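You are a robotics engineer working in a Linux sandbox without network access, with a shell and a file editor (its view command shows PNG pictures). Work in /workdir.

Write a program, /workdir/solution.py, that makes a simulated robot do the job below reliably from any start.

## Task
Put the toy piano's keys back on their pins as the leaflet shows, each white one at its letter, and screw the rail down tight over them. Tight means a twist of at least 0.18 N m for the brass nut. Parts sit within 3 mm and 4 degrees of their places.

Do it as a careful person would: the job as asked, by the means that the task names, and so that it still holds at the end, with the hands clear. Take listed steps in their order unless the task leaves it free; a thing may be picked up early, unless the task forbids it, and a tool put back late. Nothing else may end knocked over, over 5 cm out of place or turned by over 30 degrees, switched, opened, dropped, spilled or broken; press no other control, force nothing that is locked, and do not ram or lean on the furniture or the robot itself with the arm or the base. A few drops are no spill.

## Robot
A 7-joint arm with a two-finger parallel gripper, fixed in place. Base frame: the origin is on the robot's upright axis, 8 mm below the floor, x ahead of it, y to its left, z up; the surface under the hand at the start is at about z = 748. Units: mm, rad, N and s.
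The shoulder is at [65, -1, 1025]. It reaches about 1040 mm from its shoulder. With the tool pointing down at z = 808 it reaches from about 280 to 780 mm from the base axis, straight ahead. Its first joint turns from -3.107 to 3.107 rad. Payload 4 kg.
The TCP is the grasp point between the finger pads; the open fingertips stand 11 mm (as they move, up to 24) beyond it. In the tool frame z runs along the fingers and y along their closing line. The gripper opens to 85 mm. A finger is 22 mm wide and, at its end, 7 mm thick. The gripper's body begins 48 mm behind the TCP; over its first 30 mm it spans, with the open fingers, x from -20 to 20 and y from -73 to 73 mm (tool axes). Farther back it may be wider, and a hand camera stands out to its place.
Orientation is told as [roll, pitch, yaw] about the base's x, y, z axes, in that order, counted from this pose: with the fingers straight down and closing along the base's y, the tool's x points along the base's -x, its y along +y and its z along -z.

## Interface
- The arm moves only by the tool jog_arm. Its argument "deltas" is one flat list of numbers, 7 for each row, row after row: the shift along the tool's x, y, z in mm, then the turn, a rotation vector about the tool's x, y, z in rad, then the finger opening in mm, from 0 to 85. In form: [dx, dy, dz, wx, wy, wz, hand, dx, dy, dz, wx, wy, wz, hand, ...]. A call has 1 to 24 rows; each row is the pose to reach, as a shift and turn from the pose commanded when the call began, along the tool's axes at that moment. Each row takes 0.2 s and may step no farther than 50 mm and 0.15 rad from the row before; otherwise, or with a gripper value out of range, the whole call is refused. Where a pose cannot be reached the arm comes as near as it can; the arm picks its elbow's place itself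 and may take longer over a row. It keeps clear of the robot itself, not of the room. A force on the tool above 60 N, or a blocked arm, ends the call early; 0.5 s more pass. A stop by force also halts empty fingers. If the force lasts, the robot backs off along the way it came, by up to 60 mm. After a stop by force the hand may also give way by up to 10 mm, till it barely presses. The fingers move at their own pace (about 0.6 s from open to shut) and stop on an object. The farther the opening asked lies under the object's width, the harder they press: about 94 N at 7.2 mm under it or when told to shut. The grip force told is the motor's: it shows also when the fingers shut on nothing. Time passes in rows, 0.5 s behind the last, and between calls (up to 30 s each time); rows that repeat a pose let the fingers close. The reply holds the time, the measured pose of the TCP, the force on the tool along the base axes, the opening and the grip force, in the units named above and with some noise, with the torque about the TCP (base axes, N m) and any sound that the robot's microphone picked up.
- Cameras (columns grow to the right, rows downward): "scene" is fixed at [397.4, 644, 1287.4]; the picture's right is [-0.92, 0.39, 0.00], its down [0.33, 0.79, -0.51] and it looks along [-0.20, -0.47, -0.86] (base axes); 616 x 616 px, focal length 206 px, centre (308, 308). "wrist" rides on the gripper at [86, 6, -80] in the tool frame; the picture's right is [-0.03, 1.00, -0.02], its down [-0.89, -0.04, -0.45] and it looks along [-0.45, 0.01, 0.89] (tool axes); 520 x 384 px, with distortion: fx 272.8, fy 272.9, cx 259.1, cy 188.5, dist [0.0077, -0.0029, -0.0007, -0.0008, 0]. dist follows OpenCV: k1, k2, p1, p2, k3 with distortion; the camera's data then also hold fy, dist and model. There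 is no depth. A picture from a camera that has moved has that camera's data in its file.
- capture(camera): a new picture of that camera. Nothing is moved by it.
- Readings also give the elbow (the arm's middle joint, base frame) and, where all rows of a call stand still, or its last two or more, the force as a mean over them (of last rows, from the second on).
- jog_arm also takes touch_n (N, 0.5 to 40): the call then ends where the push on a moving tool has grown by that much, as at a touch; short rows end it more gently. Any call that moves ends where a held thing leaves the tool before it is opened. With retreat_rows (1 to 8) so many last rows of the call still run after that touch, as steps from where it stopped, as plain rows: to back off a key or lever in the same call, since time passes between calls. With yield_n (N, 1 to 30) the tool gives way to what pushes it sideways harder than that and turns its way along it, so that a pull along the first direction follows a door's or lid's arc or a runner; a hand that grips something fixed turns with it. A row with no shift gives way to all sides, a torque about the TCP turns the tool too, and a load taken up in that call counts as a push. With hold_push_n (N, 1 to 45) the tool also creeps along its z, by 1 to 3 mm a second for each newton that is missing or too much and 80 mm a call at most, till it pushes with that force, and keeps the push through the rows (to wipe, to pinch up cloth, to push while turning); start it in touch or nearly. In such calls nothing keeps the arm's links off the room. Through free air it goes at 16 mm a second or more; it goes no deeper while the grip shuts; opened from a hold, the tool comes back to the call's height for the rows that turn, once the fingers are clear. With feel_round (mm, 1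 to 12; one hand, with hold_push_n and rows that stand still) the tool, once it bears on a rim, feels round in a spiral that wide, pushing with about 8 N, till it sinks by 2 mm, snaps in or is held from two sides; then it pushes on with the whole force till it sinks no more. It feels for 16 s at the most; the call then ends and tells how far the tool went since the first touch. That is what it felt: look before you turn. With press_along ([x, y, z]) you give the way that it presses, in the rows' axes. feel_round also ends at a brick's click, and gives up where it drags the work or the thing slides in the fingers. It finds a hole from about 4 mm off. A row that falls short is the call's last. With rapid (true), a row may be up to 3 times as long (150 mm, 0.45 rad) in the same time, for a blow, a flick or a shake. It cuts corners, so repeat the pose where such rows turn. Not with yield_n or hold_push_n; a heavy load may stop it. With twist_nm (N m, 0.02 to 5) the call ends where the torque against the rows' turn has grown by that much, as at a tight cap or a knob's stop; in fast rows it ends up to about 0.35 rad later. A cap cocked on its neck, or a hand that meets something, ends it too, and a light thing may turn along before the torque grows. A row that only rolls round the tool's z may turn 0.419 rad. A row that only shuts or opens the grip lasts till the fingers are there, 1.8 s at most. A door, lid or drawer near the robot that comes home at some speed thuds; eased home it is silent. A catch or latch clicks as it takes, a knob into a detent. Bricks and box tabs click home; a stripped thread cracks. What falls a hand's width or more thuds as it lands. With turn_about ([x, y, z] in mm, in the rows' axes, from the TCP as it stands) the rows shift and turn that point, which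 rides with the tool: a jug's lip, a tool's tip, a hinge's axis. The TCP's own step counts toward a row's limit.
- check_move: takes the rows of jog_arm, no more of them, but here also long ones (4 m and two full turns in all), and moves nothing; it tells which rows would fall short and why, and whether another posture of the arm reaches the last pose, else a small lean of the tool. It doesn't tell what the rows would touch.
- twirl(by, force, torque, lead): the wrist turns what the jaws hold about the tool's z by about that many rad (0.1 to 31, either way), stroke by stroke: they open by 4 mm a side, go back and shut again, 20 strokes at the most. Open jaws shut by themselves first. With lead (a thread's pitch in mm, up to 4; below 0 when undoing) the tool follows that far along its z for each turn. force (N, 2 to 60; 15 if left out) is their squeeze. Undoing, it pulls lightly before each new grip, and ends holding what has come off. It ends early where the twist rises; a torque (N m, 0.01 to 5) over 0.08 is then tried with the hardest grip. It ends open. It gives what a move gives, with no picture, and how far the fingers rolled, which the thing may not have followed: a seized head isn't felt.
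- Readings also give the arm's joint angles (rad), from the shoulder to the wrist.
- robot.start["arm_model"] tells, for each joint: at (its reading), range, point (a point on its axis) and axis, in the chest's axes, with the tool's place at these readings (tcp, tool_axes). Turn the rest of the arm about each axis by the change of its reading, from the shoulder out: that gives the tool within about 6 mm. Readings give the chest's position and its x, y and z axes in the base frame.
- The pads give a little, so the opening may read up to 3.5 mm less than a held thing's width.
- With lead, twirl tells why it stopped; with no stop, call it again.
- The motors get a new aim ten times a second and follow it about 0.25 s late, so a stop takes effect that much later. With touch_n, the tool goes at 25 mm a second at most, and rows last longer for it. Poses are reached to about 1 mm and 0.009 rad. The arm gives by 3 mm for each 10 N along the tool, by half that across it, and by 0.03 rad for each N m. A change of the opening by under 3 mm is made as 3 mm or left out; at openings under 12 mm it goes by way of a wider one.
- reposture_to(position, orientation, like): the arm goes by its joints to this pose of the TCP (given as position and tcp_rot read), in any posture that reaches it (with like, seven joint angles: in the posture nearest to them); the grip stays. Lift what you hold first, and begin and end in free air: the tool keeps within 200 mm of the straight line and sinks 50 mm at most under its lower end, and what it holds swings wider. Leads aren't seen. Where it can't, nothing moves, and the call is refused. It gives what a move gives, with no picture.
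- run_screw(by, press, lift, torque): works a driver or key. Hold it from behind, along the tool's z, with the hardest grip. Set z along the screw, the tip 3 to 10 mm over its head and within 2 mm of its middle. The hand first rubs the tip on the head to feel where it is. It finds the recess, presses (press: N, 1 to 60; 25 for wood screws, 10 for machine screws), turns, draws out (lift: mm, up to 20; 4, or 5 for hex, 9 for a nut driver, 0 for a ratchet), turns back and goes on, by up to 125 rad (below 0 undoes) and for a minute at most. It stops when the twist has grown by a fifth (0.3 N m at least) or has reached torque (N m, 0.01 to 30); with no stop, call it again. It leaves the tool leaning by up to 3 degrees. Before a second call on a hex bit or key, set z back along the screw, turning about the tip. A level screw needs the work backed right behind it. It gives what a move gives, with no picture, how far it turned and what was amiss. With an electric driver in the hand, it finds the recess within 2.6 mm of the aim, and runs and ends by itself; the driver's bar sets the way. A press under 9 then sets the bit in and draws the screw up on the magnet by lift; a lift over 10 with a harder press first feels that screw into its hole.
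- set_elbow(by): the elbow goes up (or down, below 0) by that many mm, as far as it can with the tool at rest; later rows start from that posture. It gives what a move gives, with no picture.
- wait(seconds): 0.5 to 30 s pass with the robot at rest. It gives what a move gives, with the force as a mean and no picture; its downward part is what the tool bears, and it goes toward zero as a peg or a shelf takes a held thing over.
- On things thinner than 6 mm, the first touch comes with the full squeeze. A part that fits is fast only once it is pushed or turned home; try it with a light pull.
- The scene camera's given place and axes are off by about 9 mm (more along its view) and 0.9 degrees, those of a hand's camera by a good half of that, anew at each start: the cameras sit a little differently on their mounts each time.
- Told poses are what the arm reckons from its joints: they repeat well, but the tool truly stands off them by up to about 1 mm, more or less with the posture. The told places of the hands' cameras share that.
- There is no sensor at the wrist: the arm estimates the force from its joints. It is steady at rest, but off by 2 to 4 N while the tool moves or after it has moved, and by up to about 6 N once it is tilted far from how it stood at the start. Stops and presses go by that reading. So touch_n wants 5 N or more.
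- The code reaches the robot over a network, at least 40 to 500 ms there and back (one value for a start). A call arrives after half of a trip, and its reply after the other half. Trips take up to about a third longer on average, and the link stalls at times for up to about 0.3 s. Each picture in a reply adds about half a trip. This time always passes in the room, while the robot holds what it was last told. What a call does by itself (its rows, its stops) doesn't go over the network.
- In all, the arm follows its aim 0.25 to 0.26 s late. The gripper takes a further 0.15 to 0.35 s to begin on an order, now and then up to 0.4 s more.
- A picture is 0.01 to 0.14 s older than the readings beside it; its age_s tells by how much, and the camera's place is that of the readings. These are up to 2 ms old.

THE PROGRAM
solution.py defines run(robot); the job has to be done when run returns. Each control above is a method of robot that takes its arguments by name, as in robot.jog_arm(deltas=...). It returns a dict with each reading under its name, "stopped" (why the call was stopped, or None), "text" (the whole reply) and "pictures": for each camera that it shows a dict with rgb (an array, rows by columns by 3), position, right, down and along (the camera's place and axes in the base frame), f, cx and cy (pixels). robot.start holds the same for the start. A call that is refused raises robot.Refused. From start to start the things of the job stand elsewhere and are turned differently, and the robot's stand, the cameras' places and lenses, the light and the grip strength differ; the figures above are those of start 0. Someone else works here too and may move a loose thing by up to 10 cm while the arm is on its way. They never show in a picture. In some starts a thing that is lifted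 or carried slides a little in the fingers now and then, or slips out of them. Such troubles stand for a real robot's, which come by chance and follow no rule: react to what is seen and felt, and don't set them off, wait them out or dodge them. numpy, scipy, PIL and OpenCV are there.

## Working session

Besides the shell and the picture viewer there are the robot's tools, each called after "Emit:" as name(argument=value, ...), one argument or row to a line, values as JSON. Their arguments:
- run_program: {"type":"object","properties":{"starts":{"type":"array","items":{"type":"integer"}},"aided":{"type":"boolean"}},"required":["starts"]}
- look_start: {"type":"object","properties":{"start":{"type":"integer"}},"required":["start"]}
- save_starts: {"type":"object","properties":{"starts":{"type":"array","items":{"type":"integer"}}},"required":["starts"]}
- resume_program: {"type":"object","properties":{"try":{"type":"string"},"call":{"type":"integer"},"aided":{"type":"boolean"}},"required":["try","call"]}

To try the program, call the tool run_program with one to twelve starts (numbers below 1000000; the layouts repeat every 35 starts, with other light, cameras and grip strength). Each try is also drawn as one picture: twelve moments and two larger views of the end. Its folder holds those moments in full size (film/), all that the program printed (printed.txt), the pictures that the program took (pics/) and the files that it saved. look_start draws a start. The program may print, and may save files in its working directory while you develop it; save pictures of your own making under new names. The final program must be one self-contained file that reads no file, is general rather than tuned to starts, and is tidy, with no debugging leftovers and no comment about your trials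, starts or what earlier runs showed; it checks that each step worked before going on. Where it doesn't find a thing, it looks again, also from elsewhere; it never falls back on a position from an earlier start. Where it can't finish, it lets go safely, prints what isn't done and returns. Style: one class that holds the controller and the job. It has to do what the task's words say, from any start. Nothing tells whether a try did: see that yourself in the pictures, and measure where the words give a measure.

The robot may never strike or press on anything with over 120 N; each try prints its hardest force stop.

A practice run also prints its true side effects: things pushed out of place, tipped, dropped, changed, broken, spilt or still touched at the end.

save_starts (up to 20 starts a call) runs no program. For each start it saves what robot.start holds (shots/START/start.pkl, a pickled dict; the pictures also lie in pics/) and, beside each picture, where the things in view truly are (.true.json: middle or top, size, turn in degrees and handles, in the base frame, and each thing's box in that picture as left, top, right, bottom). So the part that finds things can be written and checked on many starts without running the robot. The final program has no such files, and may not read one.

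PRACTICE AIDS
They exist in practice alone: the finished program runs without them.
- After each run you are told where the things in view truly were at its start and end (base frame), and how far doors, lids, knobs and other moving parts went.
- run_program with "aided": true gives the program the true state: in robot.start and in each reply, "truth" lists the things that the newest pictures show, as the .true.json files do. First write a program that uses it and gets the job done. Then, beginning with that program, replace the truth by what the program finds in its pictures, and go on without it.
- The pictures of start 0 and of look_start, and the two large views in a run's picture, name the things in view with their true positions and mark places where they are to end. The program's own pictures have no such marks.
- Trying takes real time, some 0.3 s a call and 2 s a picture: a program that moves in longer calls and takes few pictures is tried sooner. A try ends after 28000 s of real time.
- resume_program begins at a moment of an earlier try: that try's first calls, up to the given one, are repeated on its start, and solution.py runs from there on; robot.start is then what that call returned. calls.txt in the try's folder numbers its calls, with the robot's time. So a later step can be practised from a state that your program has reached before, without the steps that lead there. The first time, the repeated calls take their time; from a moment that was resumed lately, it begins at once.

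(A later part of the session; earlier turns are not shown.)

View /workdir/tmp/v.png

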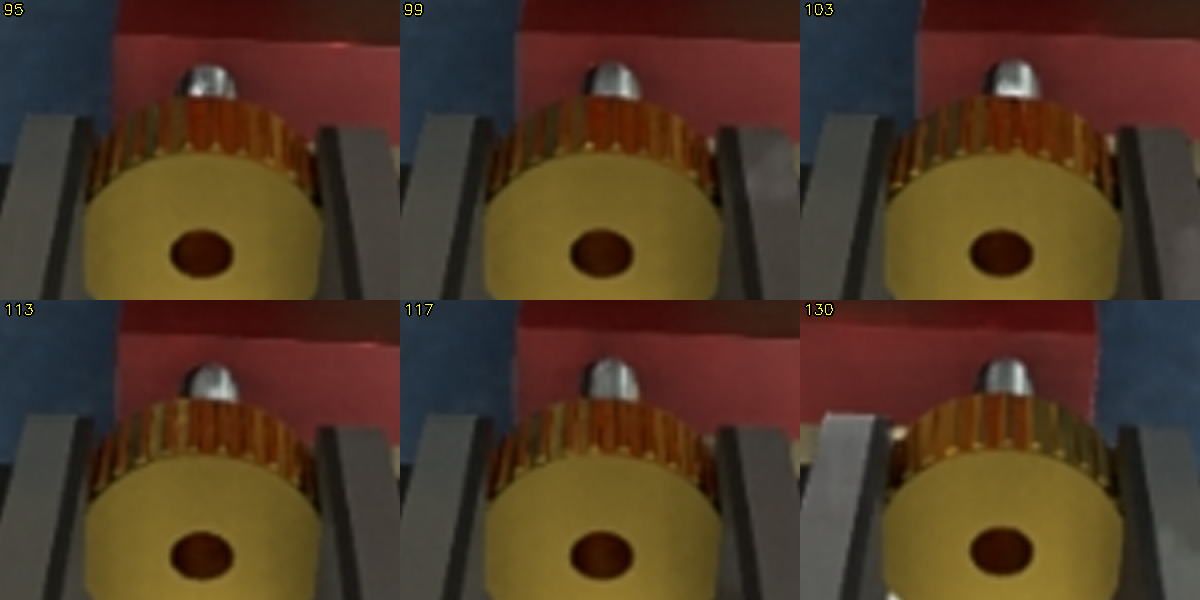

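```bash
cd /workdir && ls && wc -l src/*.py && cat build.sh && cat src/d_ctrl.py
```

```text
__pycache__
base.py
build.sh
pics
runs
shots
solution.py
src
start0
tmp
  347 src/a_geom.py
  230 src/b_vision.py
  236 src/c_parts.py
  792 src/d_ctrl.py
   17 src/exp1.py
   16 src/exp2.py
   14 src/exp3.py
   57 src/exp4.py
   69 src/exp5.py
    9 src/exp6.py
   31 src/exp7.py
    8 src/exp8.py
   35 src/exp9.py
   40 src/z_debug.py
 1901 total
#!/bin/bash
# usage: build.sh [exp file] | final
cd /workdir
if [ "$1" = final ]; then cat src/[a-e]_*.py | grep -v '#DBG$' > solution.py; else cat src/[a-e]_*.py src/z_debug.py $1 > solution.py; fi
python3 -m py_compile solution.py && wc -l solution.py


# ---------------------------------------------------------------- the job

def make_seat(name, kind, place, top, yaw=0.0):
    """A part's place in the piano.  top is the height of the pin or stud that it goes over."""
    return SimpleNamespace(name=name, kind=kind, pose=frame(place, yaw * Z), entry=top - place[2])


# The leaflet's steps, in its order.
SEATS = [*(make_seat(f"key {name}", name, (PIN_X[name], 0, 0), PIN_TOP) for name in WHITES),
         *(make_seat(f"key {name}", "black", (PIN_X[name], 0, 0), PIN_TOP) for name in NAMES if "#" in name),
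         make_seat("rail", "rail", (0, STUD_Y, KEY_HEIGHT), STUD_TOP, np.pi / 2),
         make_seat("bass nut", "nut", (-STUD_X, STUD_Y, 2 * KEY_HEIGHT), STUD_TOP),
         make_seat("treble nut", "nut", (STUD_X, STUD_Y, 2 * KEY_HEIGHT), STUD_TOP)]
# Where to look for loose parts, in the piano's frame.
SURVEY = [(-250, 20), (-260, -130), (0, -160), (270, -140), (250, 10), (420, -10)]
FARTHER = [(430, -160), (330, 140), (0, 10), (-330, 140), (-430, -40)]
UPPER_ARM, FOREARM, HAND = 421.0, 314.0, 310.0
TIGHT = 0.3
THREAD = 1.0
TOUCH = 10.0


class Unfinished(Exception):
    """The job can't be carried on."""


class Setback(Exception):
    """A step didn't work and has to be begun again."""


class PianoJob:
    """Drives the arm and its cameras through the leaflet's steps."""

    def __init__(self, robot):
        self.robot = robot
        self.read(robot.start)
        self.aim = self.tool
        self.opening = min(85.0, self.reply["opening"])
        self.shoulder = np.array(self.reply["chest position"]) + (60, 0, 0)
        self.bracket = inverse(self.tool) @ make_view(self.picture("wrist")).told
        self.mount = np.eye(4)
        self.case = frame((TABLE_GUESS + 42) * Z)
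        self.size = SIZE_GUESS
        self.piano = CASE
        self.board = None
        self.parts = []
        self.held = None
        self.hints = []
        self.snags = []
        self.view = None
        self.todo = list(SEATS)

    def run(self):
        try:
            self.find_case()
            self.survey()
            while self.todo:
                self.install(self.todo[0])
                self.todo.pop(0)
        except (Unfinished, Setback, self.robot.Refused) as trouble:
            print(f"Stopped: {trouble}. Not done: {', '.join(seat.name for seat in self.todo)}.")
            if self.held:
                with suppress(Setback):
                    self.lay_aside()
        self.move(raised(self.aim, max(0, self.level(130) - self.lowest(self.aim))))

    def install(self, seat):
        """Brings a part to its seat, beginning again after each setback."""
        self.snags = []
        for _ in range(16):
            try:
                if self.held:
                    self.lay_aside()
                # What keeps getting in the fingers' way may be another part that has been knocked about.
                for kind in sorted({kind for kind, _ in self.hints}) if len(self.snags) > 1 else ():
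                    self.follow_hints(kind)
                self.pick(self.first_to_take(self.find(seat.kind)))
                self.insert(seat)
                break
            except Setback as setback:
                print(f"{seat.name}: {setback}")
        else:
            raise Unfinished(f"the {seat.name} can't be put in")
        if seat.kind == "nut":
            self.tighten(seat)
        self.piano = joined(self.piano, SHAPES[seat.kind], seat.pose)

    # ------------------------------------------------------------ the room

    def level(self, height):
        """The base frame's z at a height over the key bed."""
        return self.case[2, 3] + height * self.size

    def place_of(self, seat):
        return self.case @ frame(seat.pose[:3, 3] * self.size, seat.pose[:3, :3])

    def off_piano(self, point):
        """How far a point lies outside the piano, seen from above."""
        x, y, _ = carry(inverse(self.case), point) / self.size
        return max(abs(x) - 119, y - 92, -130 - y)

    def ground(self):
        table = [[(-2000, -2000, -200), (2000, 2000, -(BED_HEIGHT + MAT_HEIGHT) * self.size)]]
        return [(self.case, np.array(table))] + ([self.board] if self.board else [])

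    def leaflet(self):
        """The room behind the piano in which the leaflet stands."""
        return self.case @ frame((0, 120, -28), -0.42 * X), np.array([[(-270, 0, 0), (270, 200, 330)]])

    def obstacles(self, but=None):
        return [(self.case, np.r_[self.piano.boxes, PINS] * self.size), self.leaflet(),
                *((part.pose, part.boxes) for part in self.parts if part is not but)]

    def skin(self, part):
        return carry(part.pose, SHAPES[part.kind].skin * self.size)

    def lowest(self, tool):
        """The height of the lowest point of the hand and its load at a pose."""
        points = hand_skin(round(self.opening))
        if self.held:
            points = np.r_[points, self.skin(self.held)]
        return carry(tool, points)[:, 2].min()

    # ------------------------------------------------------------ moving

    def read(self, reply):
        self.reply = reply
        self.tool = frame(reply["position"], Rotation.from_euler("xyz", reply["tcp_rot"]).as_matrix() @ DOWN)
        return reply

    def is_at(self, pose, distance=3.0, angle=0.03):
        off = inverse(pose) @ self.tool
        return norm(off[:3, 3]) < distance and norm(turn_of(off)) < angle

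    def follow(self, poses, **options):
        """Leads the tool through poses, one row each.  Returns why it stopped, or None."""
        for first in range(0, len(poses), 24):
            rows = poses[first:first + 24]
            steps = [inverse(self.aim) @ pose for pose in rows]
            deltas = [float(v) for step in steps for v in (*step[:3, 3], *turn_of(step), self.opening)]
            stopped = self.read(self.robot.jog_arm(deltas=deltas, **options))["stopped"]
            # The commanded pose isn't told, so it is reckoned from the rows and the readings.
            off = inverse(rows[-1]) @ self.tool
            self.aim = frame(rows[-1][:3, 3], turn_of(rows[-1])) @ frame(off[:3, 3] / 2, turn_of(off) / 2)
            if self.held and (self.reply["opening"] < self.held.width - 3 or "left the tool" in (stopped or "")):
                self.part_with()
            if stopped or not self.is_at(rows[-1]):
                self.aim = self.tool
                return stopped or "short"
        return None

    def twist(self, pose):
        """How far the wrist is turned from the middle of its range at a pose."""
        wrist = carry(pose, -HAND * Z) - self.shoulder
        upright = frame(turn=unit(np.cross(Z, pose[:3, 2])) * np.arccos(min(1, -pose[2, 2]))) @ pose
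        return wrap(heading(upright[:, 0]) - heading(wrist))

    def limbs(self, pose):
        """The ways in which the upper arm and the forearm point at a pose, with the elbow up."""
        wrist = carry(pose, -HAND * Z) - self.shoulder
        rise = np.arccos(np.clip((UPPER_ARM ** 2 + wrist @ wrist - FOREARM ** 2) / (2 * UPPER_ARM * norm(wrist)), -1, 1))
        upper = carry(frame(turn=rise * unit(np.cross(wrist, Z))), unit(wrist))
        return upper, unit(wrist - UPPER_ARM * upper)

    def strain(self, pose):
        """A cost for how near its stops the wrist comes when the tool leans."""
        bend = -0.05 - self.limbs(pose)[1] @ pose[:3, 2]
        return 25 * max(0, bend) + 8 * norm(pose[:2, 2]) * max(0, abs(self.twist(pose)) - 1.7)

    def is_contorted(self):
        """Whether the shoulder, or the wrist over an upright tool, bends the wrong way."""
        angles = self.reply["joint angles"]
        return angles[1] < -0.1 and abs(angles[2]) > 1 or angles[5] < -0.6 and self.tool[2, 2] < -0.9

    def path(self, start, goal, stride):
        """Rows straight from pose to pose, turning the way round that the wrist allows."""
        shift = goal[:3, 3] - start[:3, 3]
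        before, joint = self.twist(start), self.reply["joint angles"][6]
        if abs(before) > 1.5 and abs(joint) > 1.5 and before * joint < 0:
            before -= np.sign(before) * 2 * np.pi
        axis = np.cross(start[:3, 2], goal[:3, 2])
        lean = unit(axis) * np.arctan2(norm(axis), start[:3, 2] @ goal[:3, 2])
        spin = turn_of(inverse(frame(turn=lean) @ start) @ goal)[2]
        after = before - spin + wrap(self.twist(goal) - before + spin)
        if abs(after) > max(np.pi + 0.15, abs(before) + 0.1):
            spin += np.sign(after) * 2 * np.pi
        count = int(max(norm(shift) / stride, np.hypot(spin, norm(lean)) / 0.13)) + 1
        shares = np.arange(1, count + 1) / count
        if count > 2 and stride > 20:
            shares = np.r_[shares - 0.5 / count, 1]
        return [frame(start[:3, 3] + u * shift, u * lean) @ frame(turn=start[:3, :3]) @ frame(turn=u * spin * Z)
                for u in shares]

    def move(self, goal, opening=None, stride=45.0, rest=0, **options):
        """Goes straight to a pose.  Returns why it stopped, or None."""
        if opening is not None:
            self.opening = opening
        holding, poses = self.held, self.path(self.aim, goal, stride)
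        stopped = self.follow(poses + poses[-1:] * rest, **options)
        if holding and not self.held:
            raise Setback("it slipped out of the fingers")
        return stopped

    def travel(self, goal, opening=None):
        """Goes to a pose in free air, by way of a height at which nothing is in the way."""
        if not self.is_at(goal, 20, 0.2):
            safe = max([self.level(STUD_TOP), *(self.skin(part)[:, 2].max() for part in self.parts)]) + 12
            start, over = (raised(pose, max(0, safe - self.lowest(pose))) for pose in (self.aim, goal))
            sag = max(0, *(safe - self.lowest(pose) for pose in self.path(start, over, 45)))
            start, over = raised(start, sag), raised(over, sag)
            if start[2, 3] > self.aim[2, 3] + 2:
                self.move(start)
            stuck = self.move(over, opening, rest=1) and self.move(over, rest=1)
            if stuck or self.is_contorted():
                self.unwind(over)
        if not self.is_at(goal, 1.5, 0.015) or opening not in (None, self.opening):
            self.move(goal, opening, rest=1)

    def unwind(self, goal):
        """Reaches a pose by changing the arm's posture, if need be by way of a high pose near the shoulder."""
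        outward = unit((goal[:3, 3] - self.shoulder) * (1, 1, 0))
        for height in (170, 260):
            self.move(raised(self.aim, max(0, self.level(height) - self.lowest(self.aim))))
            over = raised(goal, max(0, self.level(height) - self.lowest(goal)))
            if height > 200:
                over[:2, 3] = (self.shoulder + 400 * outward)[:2]
            over = self.within_reach(over, over[:3, 3])
            like = [heading(outward), 0.6, 0, 1.5, 0, 1.0, np.clip(self.twist(over), -2.9, 2.9)]
            angles = Rotation.from_matrix(over[:3, :3] @ DOWN).as_euler("xyz")
            print('unwind', height, self.reply["joint angles"])  #DBG
            with suppress(self.robot.Refused):
                self.read(self.robot.reposture_to(position=over[:3, 3].tolist(), orientation=angles.tolist(),
                                                  like=[float(angle) for angle in like]))
                self.aim = self.tool
                if not self.is_contorted():
                    break
        self.move(goal, rest=1)

    def within_reach(self, pose, pivot):
        """The pose, leaning about the pivot till the arm is neither stretched nor folded too far."""
        outward = unit((pivot - self.shoulder) * (1, 1, 0))
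        for _ in range(40):
            span = norm(carry(pose, [-HAND * Z, -(HAND + 80) * Z]) - self.shoulder)
            far, near = span.max() > 722, span.min() < 270 or self.limbs(pose)[0] @ outward < 0.2
            if not far and not near:
                break
            pose = swung(pose, pivot, (0.02 if far else -0.02) * np.cross(outward, Z))
        return pose

    def grip(self, opening):
        self.move(self.aim, opening, rest=1)

    def feel(self, goal):
        """Goes slowly to a pose.  Returns how far short of it something stopped the tool."""
        for _ in range(2):
            calm = np.array(self.reply["force"])
            if not self.move(goal, stride=5, touch_n=TOUCH) or norm(self.reply["force"] - calm) > 0.6 * TOUCH:
                break
        return norm(self.tool[:3, 3] - goal[:3, 3])

    # ------------------------------------------------------------ looking

    def picture(self, camera):
        return self.robot.capture(camera=camera)["pictures"][camera]

    def snap(self):
        view = self.view = make_view(self.picture("wrist"))
        view.pose = view.told @ self.mount
        view.tool = view.told @ inverse(self.bracket)
        view.blinds = [(view.tool, grown(hand_boxes(self.reply["opening"])[:-1], 1.0))]
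        return view

    def look(self, target, distance, yaw, slant=0.0):
        """A picture of target from the side yaw, slant off the vertical."""
        camera = self.bracket @ self.mount
        sight = camera[:3, :3] @ unit(np.array([0, -0.12, 1]))
        lean = -np.arctan2(sight[0], sight[2]) - slant
        pose = frame(target, yaw * Z) @ frame(turn=np.pi * X) @ frame(turn=lean * Y)
        return self.look_from(self.within_reach(pose @ frame(-distance * sight - camera[:3, 3]), target))

    def look_from(self, pose, opening=None):
        while self.board and hand_room(pose, 85, [self.leaflet()]) < 10:
            pose = frame(-10 * self.case[:3, 1]) @ pose
        self.travel(pose, opening)
        return self.snap()

    def find_case(self):
        """Finds the case and calibrates the hand camera on it."""
        height = self.case[2, 3]
        guess, _ = spot_case(make_view(self.picture("scene")), (200, 0, height), 750, self.size)
        spots = [guess[:3, 3]] + [np.array([560 * np.cos(a), 560 * np.sin(a), height]) for a in (0.8, 0, -0.8, 1.5)]
        for spot in spots:
            for _ in range(2):
                view = self.look(spot, 420, heading(spot))
                case, score = spot_case(view, spot, 400, self.size)
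                spot, off = case[:3, 3], norm(case[:3, 3] - spot)
                if score < 0.1 or off < 90:
                    break
            if score > 0.2 and self.measure_case(view, raised(case, -12)):
< truncated lines 334-558 >
..., grip.opening + 10))
            if not (just_seen() if part.flat else part.sure and part.view is self.view):
                self.examine(part, min(0.66, part.score - 0.05))
            part = min(just_seen(), key=lambda other: norm(other.middle - before.middle), default=None)
            if part is None:
                self.hints.append((before.kind, before.middle))
                raise Setback("it is no longer where it was")
            if part.sure and (not part.flat or before.flat and norm(part.middle - before.middle) < 12):
                break
        if part.kind == "rail" and part.pose[:3, 1] @ before.pose[:3, 1] < 0:
            part.pose = part.pose @ frame(turn=np.pi * Z)
        return part

    def pick(self, part):
        part = self.close_in(part)
        grip = self.best_grip(part)
        print(part.kind, 'pick', round(part.score, 2), show(inverse(self.case) @ part.pose)[:3], 'flat' if part.flat else part.pose[2, :3], 'cost', round(grip.cost, 1), 'free', round(grip.free, 1), (inverse(part.pose) @ grip.tool)[:3, 3].round(), 't', self.reply['clock'])  #DBG
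        over, ready, self.view = grip.tool @ frame(-80 * Z), grip.tool @ frame(-30 * Z), None
        if not self.is_at(over, 15, 0.15):
            self.travel(over, grip.opening)
        self.move(ready, grip.opening, stride=20, rest=1)
        if not self.is_at(ready, 4, 0.06) or self.feel(grip.tool) > 2.5:
            self.snags.append(grip.tool)
            self.move(over)
            raise Setback("the fingers didn't get round it")
        self.grip(grip.width - 6.5)
        if not -3.5 < self.reply["opening"] - grip.width < 3:
            self.snags.append(grip.tool)
            self.grip(min(85, max(grip.opening, self.reply["opening"] + 4)))
            self.move(over)
            raise Setback("the fingers didn't close on it")
        self.forget(part)
        miss = (inverse(grip.tool) @ self.tool)[:3, 3] * (1, 0, 1)
        self.held = SimpleNamespace(kind=part.kind, pose=frame(-miss) @ inverse(grip.tool) @ part.pose,
                                    width=self.reply["opening"])
        if part.flat:
            seen = self.measure_hold(lattice(90, 0.5 * self.tool[:3, 0]), [0])
            if seen.score < 0.6 or norm(seen.middle - part.middle) > 5:
                self.snags.append(grip.tool)
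                self.release()
                raise Setback("it has shifted under the fingers")
        self.move(raised(self.aim, 35), stride=18)

    # ------------------------------------------------------------ putting down

    def measure_hold(self, shifts, pitches):
        """Takes a picture and measures in it how the part sits in the fingers, given how it may have moved."""
        view, held = self.snap(), self.held
        pivot = carry(view.tool, (tip_reach(held.width) - 3) * Z)
        part = gripped_part(view, held.kind, view.tool @ held.pose, self.size, pivot, shifts, pitches,
                            [(self.case, self.piano.boxes * self.size)])
        print('   held', show(inverse(held.pose) @ inverse(view.tool) @ part.pose), round(part.score, 2))  #DBG
        if part.score > 0.6:
            held.pose = inverse(view.tool) @ part.pose
        return part

    def check_hold(self):
        """Sees whether the carried part has slid, and returns it as it now hangs."""
        before, nut = self.held.pose, self.held.kind == "nut"
        ahead, _, down = self.tool[:3, :3].T
        part = self.measure_hold(lattice(18, 0.5 * ahead, 0.35 * down) + 2 * down,
                                 [0] if nut else np.sinh(np.arange(-12, 13) / 6) / 6)
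        # One picture can't tell which way a round nut has slid.
        if part.score < 0.6 or nut and norm((self.held.pose - before)[:3, 3]) > 1.4:
            raise Setback("it has slid in the fingers")
        return part

    def part_with(self):
        """Notes where the held part has left the hand."""
        self.hints.append((self.held.kind, carry(self.tool @ self.held.pose, SHAPES[self.held.kind].middle)))
        self.held = None

    def release(self, play=6):
        opening = self.held.width + play
        self.part_with()
        self.grip(opening)
        self.move(self.aim @ frame(-55 * Z), stride=20, rest=1)

    def best_lean(self):
        """How to set the held part down: upright, else squarely on an end or face, else rolled towards upright."""
        shape, tool = SHAPES[self.held.kind], inverse(self.held.pose)
        skin, hand = shape.skin * self.size, carry(tool, hand_skin(round(self.held.width + 6)))
        axis = unit(np.cross(Z, tool[:3, 2]))
        if tool[2, 2] > 0.95:
            axis = tool[:3, 1] if self.held.kind == "nut" else Y
        turns = [angle * axis for angle in sorted(np.arange(-157, 158) / 50, key=abs)]
        if self.held.kind not in ("nut", "rail"):
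            turns[30:30] = np.pi / 2 * np.array([X, -X, 2 * Y, *[Y, -Y] * (self.held.kind == "black")])
        for lean in (frame(turn=turn) for turn in turns):
            foot, knuckle = (carry(lean, points)[:, 2].min() for points in (skin, hand))
            if (lean @ tool)[2, 2] < -0.5 and knuckle > foot - 5 * abs((lean @ tool)[2, 1]):
                break
        return frame(-carry(lean, shape.middle * self.size) * (1, 1, 0) - min(foot, knuckle + 1) * Z) @ lean

    def free_spot(self, lean):
        """The place on the mat at which the held part and the hand have the most room."""
        held, shape = self.held, SHAPES[self.held.kind]
        margin = 14 if lean[2, 2] > 0.98 else 50
        regrip = frame(-shape.middle * (1, 1, 0)) @ grip_pose(np.array([0, -33 * (held.kind != "nut"), 11]), X, -Z, 13)
        mat, ((_, corner),) = self.board
        doubtful = [(frame((*point[:2], mat[2, 3])), np.array([[(-35, -35, 0), (35, 35, 20)]])) for kind, point in self.hints
                    if len(self.known(kind)) + (kind == held.kind) < sum(seat.kind == kind for seat in self.todo)]
        obstacles, best = self.obstacles() + doubtful, []
        spots = [point for point in lattice(25, 15 * X, 15 * Y)
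                 if min((corner - np.abs(point))[:2]) > 35 and self.off_piano(carry(mat, point)) > 30]
        for yaw in np.arange(12) * np.pi / 6:
            best.append((np.inf, None))
            for spot in (mat @ frame(point, yaw * Z) for point in spots):
                goal, points = spot @ lean @ inverse(held.pose), carry(spot @ lean, shape.skin[::7] * self.size)
                cost = norm((goal - self.tool)[:3, 3]) / 100
                for penalty in (lambda: max(0, margin + (np.abs(carry(inverse(mat), points)) - corner)[:, :2].max()),
                                lambda: np.interp(room(points, obstacles), (0, 6, margin / 2, margin), (300, 30, 7, 0)),
                                lambda: abs(self.twist(goal)) + self.strain(goal),
                                lambda: 50 * (self.within_reach(goal, goal[:3, 3]) is not goal),
                                lambda: 4 * max(0, 8 - hand_room(goal, held.width + 14, obstacles)),
                                lambda: 2 * max(0, 5 - hand_room(spot @ regrip, 26, obstacles))):
                    cost += penalty() if cost < best[-1][0] else 0
                best[-1] = min(best[-1], (cost, spot), key=lambda option: option[0])
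        if np.abs(lean[2, :3]).max() > 0.98:
            best = [(cost + self.best_grip(make_part(held.kind, spot @ lean, self.size)).cost, spot) for cost, spot in best]
        print('spots', np.round([b[0] for b in best], 1))  #DBG
        return min(best, key=lambda option: option[0])[1]

    def lay_aside(self):
        """Sets the held part down on the mat, a step nearer to upright."""
        lean = self.best_lean()
        part = make_part(self.held.kind, self.free_spot(lean) @ lean, self.size)
        goal = part.pose @ inverse(self.held.pose)
        print('lay aside', show(inverse(self.case) @ part.pose)[:3], 'lean', np.degrees(np.arccos([lean[2, 2], -goal[2, 2]])).round(), lean[2, :3])  #DBG
        self.travel(raised(goal, 30))
        self.feel(goal)
        self.release(14 if abs(goal[2, 1]) < 0.15 else 6)
        if abs(lean[2, 1]) > 0.98 and part.kind != "nut":
            self.parts.append(part)
            self.examine(part, 0.6)

    def tool_for(self, seat):
        """The tool's pose at which the held part is in its seat."""
        place, tool = self.place_of(seat), inverse(self.held.pose)
        if seat.kind == "nut":
            place = place @ frame(turn=(np.pi / 2 - heading(tool[:, 0])) * Z)
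        if seat.kind == "rail" and place[:3, 1] @ (self.tool @ self.held.pose)[:3, 1] < 0:
            place = place @ frame(turn=np.pi * Z)
        return place @ tool

    def release_height(self, seat):
        """How far over its seat the part has to be let go, for the fingers to stay clear."""
        goal = self.tool_for(seat)
        camera_at_hole = seat.kind in ("nut", "rail") or self.held.pose[0, 1] > 0
        if self.held.kind == seat.kind and goal[2, 2] < -0.9 and camera_at_hole:
            for height in np.arange(0.5, 11):
                if hand_room(raised(goal, height), self.held.width + 6, self.obstacles()[:1]) > 0.8:
                    return height
        raise Setback("it has to be taken another way")

    def line_up(self, seat):
        """Brings the held part just over its pin or studs, going by pictures that show both."""
        entry = seat.entry * self.size
        self.release_height(seat)
        self.travel(raised(self.tool_for(seat), entry + 16))
        for attempt in range(4):
            part = self.check_hold()
            self.track_case(part.view, [(part.pose, grown(part.boxes, 1.0))])
            self.release_height(seat)
            over = raised(self.tool_for(seat), entry + 4)
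            if attempt > 0 and self.is_at(over, 2.5, 0.025):
                break
            self.travel(over)
        holes = carry(self.held.pose, np.array([-Y, Y]) * STUD_X * self.size * (seat.kind == "rail"))
        for _ in range(4):
            if norm((carry(self.tool, holes) - carry(over, holes))[:, :2]).max() < 0.6:
                break
            self.move(over)

    def lower(self, seat):
        """Lowers the held part over its pin or studs, as far as the fingers can go."""
        for attempt, nudge in enumerate(((0, 0), (0, 0), (0, 1.2), (0, -1.2), (1.2, 0), (-1.2, 0))):
            self.line_up(seat)
            # A nut only slides over the stud's plain end; the other parts go all the way down.
            low = max(self.release_height(seat), 6.5 * (seat.kind == "nut"))
            shift = frame(self.case[:3, :2] @ nudge)
            if any(nudge):
                self.move(shift @ self.aim)
            over = self.aim
            self.feel(shift @ raised(self.tool_for(seat), low))
            height = (self.tool - self.tool_for(seat))[2, 3]
            print('   down', round(height, 1), low, self.reply['force'])  #DBG
            if height < low + 2.5 or attempt > 0 and height < seat.entry / 2:
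                return
            self.move(raised(over, 6), stride=10)
        raise Setback("it doesn't go on")

    def insert(self, seat):
        """Puts the held part on its pin or studs, lets go, and makes sure that it sits there."""
        goal = self.tool_for(seat)
        try:
            self.lower(seat)
            self.release()
        except Setback:
            # What slips out right over its seat may have fallen into it.
            if self.held or norm((self.tool - goal)[:2, 3]) > 8:
                raise
            self.move(raised(goal, 70), rest=1)
        height, share = self.seen_in(seat, self.snap())
        if seat.kind == "nut" and share < 0.6:
            raise Setback("it isn't on its stud")
        if seat.kind != "nut" and (share < 0.85 or height > 2) and not self.feels_home(seat):
            raise Setback("it isn't down in its place")
        self.hints.pop()

    def seen_in(self, seat, view):
        """How far a part's highest end stands over its seat in a picture, and how sure that is."""
        place, shape = self.place_of(seat), SHAPES[seat.kind]
        fits = [fit_pose([view], shape, raised(place, height), self.size, (0.3, 0.3, 3, 0.04, 0.02, 0.01), (3, 2, 1.5),
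                         [(self.case, self.piano.boxes * self.size)]) for height in (0, 3, 6, 9)]
        pose, share = max(fits, key=lambda fit: fit[1])
        off = inverse(place) @ pose
        print('   seated', show(off), round(share, 2))  #DBG
        return carry(off, shape.boxes[0] * Y * self.size)[:, 2].max(), share * (norm(off[:2, 3]) < 3)

    def feels_home(self, seat):
        """Presses lightly on a part with the shut fingers.  Tells whether its top is as high as it should be."""
        place, top = self.place_of(seat), SHAPES[seat.kind].boxes[:, 1, 2].max()
        heights = []
        for y in {"rail": (-80, 80), "black": (-21, -45), "nut": (0,)}.get(seat.kind, (-19, -85)):
            goal = grip_pose(carry(place, np.array([0, y, top]) * self.size), self.case[:3, 0], -Z, 0)
            if heights and seat.kind != "rail":
                self.move(raised(goal, 15 + max(0, heights[0])))
            else:
                self.travel(raised(goal, 35), 0.0)
            self.feel(raised(goal, -7))
            heights.append((self.tool - goal)[2, 3])
            self.move(raised(self.aim, 15))
        print('   felt', np.round(heights, 1))  #DBG
        return np.abs(heights).max() < 2.2

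    def twirl(self, seat, by):
        """Turns the nut on its stud by some rad or till it stops.  Returns why it stopped, or None."""
        width = 2 * NUT_RADIUS * self.size
        hold = grip_pose(4 * Z, X, -Z, width)
        self.track_case(self.look_from(raised(self.place_of(seat) @ hold, 58), width + 8), [])
        goal = raised(self.place_of(seat) @ hold, np.clip(self.seen_in(seat, self.view)[0], 0, 7))
        self.move(raised(goal, 20), stride=20, rest=1)
        self.feel(goal)
        stopped, way = None, float(np.sign(by))
        while not stopped and by * way > 0.5:
            self.read(self.robot.twirl(by=way * min(31, abs(by)), torque=TIGHT, lead=way * THREAD))
            stopped, by = self.reply["stopped"], by - way * max(1.0, abs(self.reply["fingers rolled"]))
            print('   twirl', stopped, self.reply.get('fingers rolled'), show(inverse(self.place_of(seat)) @ self.tool)[:3])  #DBG
        self.aim = self.tool
        self.grip(width + 12)
        self.move(raised(self.aim, 30), stride=15)
        return stopped

    def tighten(self, seat):
        """Runs a nut down its stud till the twist and its height show that it is tight on the rail."""
        for _ in range(4):
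            tight = "torque asked" in (self.twirl(seat, 90) or "")
            if tight and self.feels_home(seat):
                return
            if tight:
                self.twirl(seat, -12)
        raise Unfinished(f"the {seat.name} doesn't get tight")


def run(robot):
    PianoJob(robot).run()
```

```bash
cd /workdir && sed -n 305,540p src/d_ctrl.py
```

```text
    def measure_case(self, overview, guess):
        case, share = align_case(overview, CASE, guess, self.size)
        if share < 0.65:
            return False
        views, poses = [overview], [case]
        back = heading(case[:, 1])
        for distance, side, slant in ((240, 1.5, 0.6), (230, 1.1, -0.1), (230, -1.1, -0.1), (240, -1.5, 0.6),
                                      (215, 0, 0.35)):
            view = self.look(carry(case, (0, -30, 0)), distance, back + side, slant)
            pose, share = align_case(view, CASE, case, self.size)
            if share > 0.7:
                views.append(view)
                poses.append(pose)
        if len(views) < 5:
            return False
        *result, share = calibrate(views, poses, self.size, self.mount)
        print('calib', len(views), round(share, 2), round(result[1], 3), result[0][:3,3], result[2][:3,3], turn_of(result[2])*1000)  #DBG
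        if share > 0.8:
            self.case, self.size, self.mount = result
        return share > 0.8

    def track_case(self, view, blinds):
        """The piano's pose in a close picture.  It is followed if it has shifted."""
        case, share = fit_pose([view], self.piano, self.case, self.size, (2, 2, 0.1, 2e-4, 2e-4, 0.01),
                               (5, 3, 2, 1.5), blinds)
        print('   case', show(inverse(self.case) @ case), round(share, 2))  #DBG
        if share < 0.6:
            for slant in (0, 0.3):
                view = self.look(self.case[:3, 3], 380, heading(self.case[:, 1]), slant)
                guess, _ = spot_case(view, self.case[:3, 3] + 12 * Z, 350, self.size)
                case, share = align_case(view, self.piano, raised(guess, -12), self.size)
                if share > 0.6:
                    break
            else:
                raise Unfinished("the piano is no longer to be seen")
        self.case = frame((*case[:2, 3], self.case[2, 3]), heading(case[:, 0]) * Z)

    def survey(self):
        """Looks round the piano for the loose parts and the outline of the mat."""
        views = [self.look(carry(self.case, (x, y, 0)), 330, heading(self.case[:, 1])) for x, y in SURVEY]
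        self.board = find_board(views, raised(self.case, -BED_HEIGHT * self.size), self.size)
        for view in views:
            self.observe(view)
        print('board', show(inverse(self.case) @ self.board[0]), self.board[1][0, 1], sorted((p.kind, round(float(p.score), 2)) for p in self.parts))  #DBG

    def observe(self, view):
        """Brings what is known of the loose parts up to date with a picture."""
        kept, confirmed = [], []
        for part in self.parts:
            blinds = self.obstacles(but=part)
            if norm(part.middle - view.pose[:3, 3]) > 420 or share_in_sight(view, part, self.size, blinds) < 0.75:
                kept.append(part)
                continue
            spread = FLAT if part.flat else SNUG if part.sure else (4, 4, 2, 0.04, 0.04, 0.04)
            seen = fit_part([view], part.kind, part.pose, self.size, spread, blinds=blinds)
            if seen.score < min(0.66, 0.8 * part.score):
                self.hints.append((part.kind, part.middle))
                continue
            kept.append(part if part.sure and not part.flat else self.settled(seen, blinds))
            if seen.score > 0.85 or kept[-1] is part:
                confirmed.append(seen)
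        fresh = upright_parts(view, self.level(-5), self.size,
                              lambda point: self.off_piano(point) > 0 and self.is_vacant(point, confirmed))
        kept += [self.settled(part) for part in fresh if part.score > 0.7]
        self.parts = weeded([part for part in kept if self.is_possible(part, [], 20)], self.size, view)

    def is_vacant(self, point, parts):
        """Whether a point lies in the working area, and on none of the parts."""
        x, y, _ = carry(inverse(self.case), point)
        return (abs(x) < 600 and -330 < y < (160 if abs(x) < 200 else 260)
                and room(point[None], [(part.pose, part.boxes) for part in parts]) > 5)

    def settled(self, part, blinds=()):
        """The part as it stands flat on the mat or the table, if its picture bears that out."""
        shape, ray = SHAPES[part.kind], part.middle - part.view.pose[:3, 3]
        for ground in (-BED_HEIGHT, -BED_HEIGHT - MAT_HEIGHT):
            middle = part.middle + ray * (self.level(ground + shape.middle[2]) - part.middle[2]) / ray[2]
            pose = frame(middle, heading(part.pose[:, 0]) * Z) @ frame(-shape.middle * self.size)
            borne = room(np.array([[*middle[:2], self.level(ground - 3)]]), self.ground()) < -2
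            if part.pose[2, 2] > 0.96 and borne and room(carry(pose, shape.skin * self.size), self.ground()) > -2:
                flat = fit_part([part.view], part.kind, pose, self.size, FLAT, blinds=blinds)
                least = part.score - 0.08
                if part.kind == "nut":
                    capsized = fit_part([part.view], "nut", swung(pose, middle, np.pi * X), self.size, FLAT, blinds=blinds)
                    least = max(least, capsized.score + 0.1)
                if flat.score > least:
                    flat.flat = flat.sure = True
                    return flat
        return part

    def known(self, kind):
        return [part for part in self.parts if part.kind == kind]

    def forget(self, part):
        self.parts = [other for other in self.parts if other is not part]

    def follow_hints(self, kind):
        """Looks for the missing parts of a kind where they were last known.  Returns those spots."""
        needed = sum(seat.kind == kind for seat in self.todo)
        spots = [np.r_[point[:2], self.level(0)] for name, point in self.hints if name == kind][::-1][:3]
        for side in (0, 1.3):
            if spots and sum(part.sure for part in self.known(kind)) < needed:
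                self.search(kind, needed, spots, side, 0.68)
        self.hints = [hint for hint in self.hints if hint[0] != kind]
        return spots

    def find(self, kind):
        """The loose part of a kind that is to go in next."""
        spots = self.follow_hints(kind)
        for side, least in ((0, 0.68), (1.3, 0.63), (-1.3, 0.57)):
            if not self.known(kind):
                self.search(kind, 1, spots[:1] + [carry(self.case, (x, y, 0)) for x, y in SURVEY + FARTHER], side, least)
        if not self.known(kind):
            raise Unfinished(f"a part ({kind}) is not to be found")
        return min(self.known(kind), key=lambda part: self.best_grip(part).cost - 10 * part.score - 2 * part.flat
                   - 100 * (self.off_piano(part.middle) < 0))

    def search(self, kind, count, spots, side, least):
        """Looks at the spots till count parts of a kind are known, however they lie."""
        def done():
            return sum(part.sure for part in self.known(kind)) >= count

        views = []
        for spot in spots:
            views.append(self.look(spot, 300, heading(self.case[:, 1]) + side))
            self.observe(views[-1])
            for part in self.known(kind):
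                if not part.sure and not done():
                    self.examine(part, least)
            if done():
                return
        guesses = [part for view in views for part in self.guesses(view, kind, view.pose[:3, 3], 400)]
        for guess in weeded(guesses, self.size)[:2 + len(views) // 2]:
            if not done() and self.is_possible(guess, self.parts, 20):
                self.examine(guess, least)

    def guesses(self, view, kind, spot, radius):
        """Where near a spot a picture may show a part of a kind that isn't known, on the ground or the piano."""
        parts = []
        for height, low, high in ((-13, 0, 1000), (22, -1000, 30)):
            parts += tumbled_parts(view, kind, self.level(height), self.size,
                                   lambda point: norm((point - spot)[:2]) < radius
                                   and low < self.off_piano(point) < high and self.is_vacant(point, self.parts))
        return ranked(part for part in parts if self.is_possible(part, self.parts, 12))

    def is_possible(self, part, others, slack):
        """Whether a part lies neither deep in the ground or the case nor in the others or a seated part."""
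        seated = [make_part(seat.kind, self.place_of(seat), self.size) for seat in SEATS[:-len(self.todo)]]
        return (room(self.skin(part)[::5], [*self.ground(), (self.case, CASE.boxes * self.size)]) > -slack
                and not any(clash(part, other, self.size) for other in others + seated))

    def examine(self, guess, least):
        """Looks at a guessed part from three sides and takes note of what the pictures agree on."""
        def best_of(guesses):
            rivals = [seat.kind for seat in self.todo if seat.kind in WHITES and not self.known(seat.kind)]
            parts = triangulated(guesses, views, self.size, self.obstacles(), rivals)
            return next((part for part in parts if self.is_possible(part, self.parts, 3.5)), None)

        outward = heading(guess.middle - self.shoulder)
        views = [self.look(guess.middle, 215, outward + side, 0.5) for side in (-1.9, 1.9, 0)]
        self.forget(guess)
        guess.view = guess.view or views[0]
        best = best_of([guess])
        if not best or best.score < 0.82:
            best = best_of([guess] + [part for view in views
                                      for part in self.guesses(view, guess.kind, guess.middle, 60)[:10]])
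        print('examine', guess.kind, guess.middle.round(), round(guess.score, 2), best and (best.kind, round(best.score, 2), best.middle.round(), best.pose[2, :3]))  #DBG
        if best and best.score > least:
            best.sure = True
            self.parts.append(self.settled(best, self.obstacles()) if best.pose[2, 2] > 0.998 else best)

    # ------------------------------------------------------------ picking up

    def best_grip(self, part):
        """The tool's pose and opening for taking a part, with the most room and the least trouble."""
        obstacles = [(pose, boxes) for pose, boxes in self.obstacles(but=part) + self.ground()
                     if box_distance(part.middle[None], pose, boxes)[0] < 200]
        grips, up = [], part.pose[2, :3]
        for cost, point, closing, approach, width in nut_holds(up) if part.kind == "nut" else bar_holds(part.kind, up):
            point, width = point * self.size, width * self.size
            square = part.pose @ grip_pose(point, closing, approach, width)
            tool = self.within_reach(square, carry(part.pose, point))
            lean = norm(tool[:3, 2] - square[:3, 2])
            cost += lean * (8 + 80 * norm(square[:2, 2]) ** 2) + 60 * max(0, 0.55 + tool[2, 2]) + self.strain(tool)
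            cost += abs(self.twist(tool)) * (0.5 if part.kind == "nut" else 0.1)
            cost += 6 * sum(norm((snag - tool)[:3, 3]) < 12 and abs(snag[:, 1] @ tool[:, 1]) > 0.8 for snag in self.snags)
            grips.append(SimpleNamespace(tool=tool, width=width, cost=cost))
        best = None
        for grip in sorted(grips, key=lambda grip: grip.cost):
            for penalty, play in ((0, 16), (0.7, 10), (2, 6)):
                if best and grip.cost + penalty > best.cost:
                    break
                free = hand_room(grip.tool, grip.width + play, obstacles)
                cost = grip.cost + penalty + 1.5 * max(0, 3 - free) + 15 * (free < 0.3)
                if best is None or cost < best.cost:
                    best = SimpleNamespace(**{**vars(grip), "cost": cost}, opening=grip.width + play, free=free)
        return best

    def first_to_take(self, part):
        """The part itself, or a neighbour that leaves the fingers no room round it."""
        if self.best_grip(part).free > 0:
            return part
        near = [other for other in self.parts if room(self.skin(part), [(other.pose, other.boxes)]) < 12]
        return min(near, key=lambda other: self.best_grip(other).cost)

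    def facing(self, part):
        """The rail with its frame turned so that the wrist need not twist far; other parts as they are."""
        if part.kind == "rail" and (part.middle - self.shoulder) @ part.pose[:3, 1] < 0:
            part.pose = part.pose @ frame(turn=np.pi * Z)
        return part

    def close_in(self, part):
        """Takes a close look at a part, following it if it has been moved.  Returns it as seen."""
        def just_seen():
            return [other for other in self.known(before.kind)
                    if other.view is self.view and norm(other.middle - before.middle) < 130]

        for _ in range(4):
            before = self.facing(part)
            if part.flat:
                grip = self.best_grip(part)
                self.observe(self.look_from(grip.tool @ frame(-80 * Z), grip.opening + 10))
            if not (just_seen() if part.flat else part.sure and part.view is self.view):
                self.examine(part, min(0.66, part.score - 0.05))
            part = min(just_seen(), key=lambda other: norm(other.middle - before.middle), default=None)
            if part is None:
                self.hints.append((before.kind, before.middle))
                raise Setback("it is no longer where it was")
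            if part.sure and (not part.flat or before.flat and norm(part.middle - before.middle) < 12):
                break
        if part.kind == "rail" and part.pose[:3, 1] @ before.pose[:3, 1] < 0:
            part.pose = part.pose @ frame(turn=np.pi * Z)
        return part

    def pick(self, part):
        part = self.close_in(part)
```

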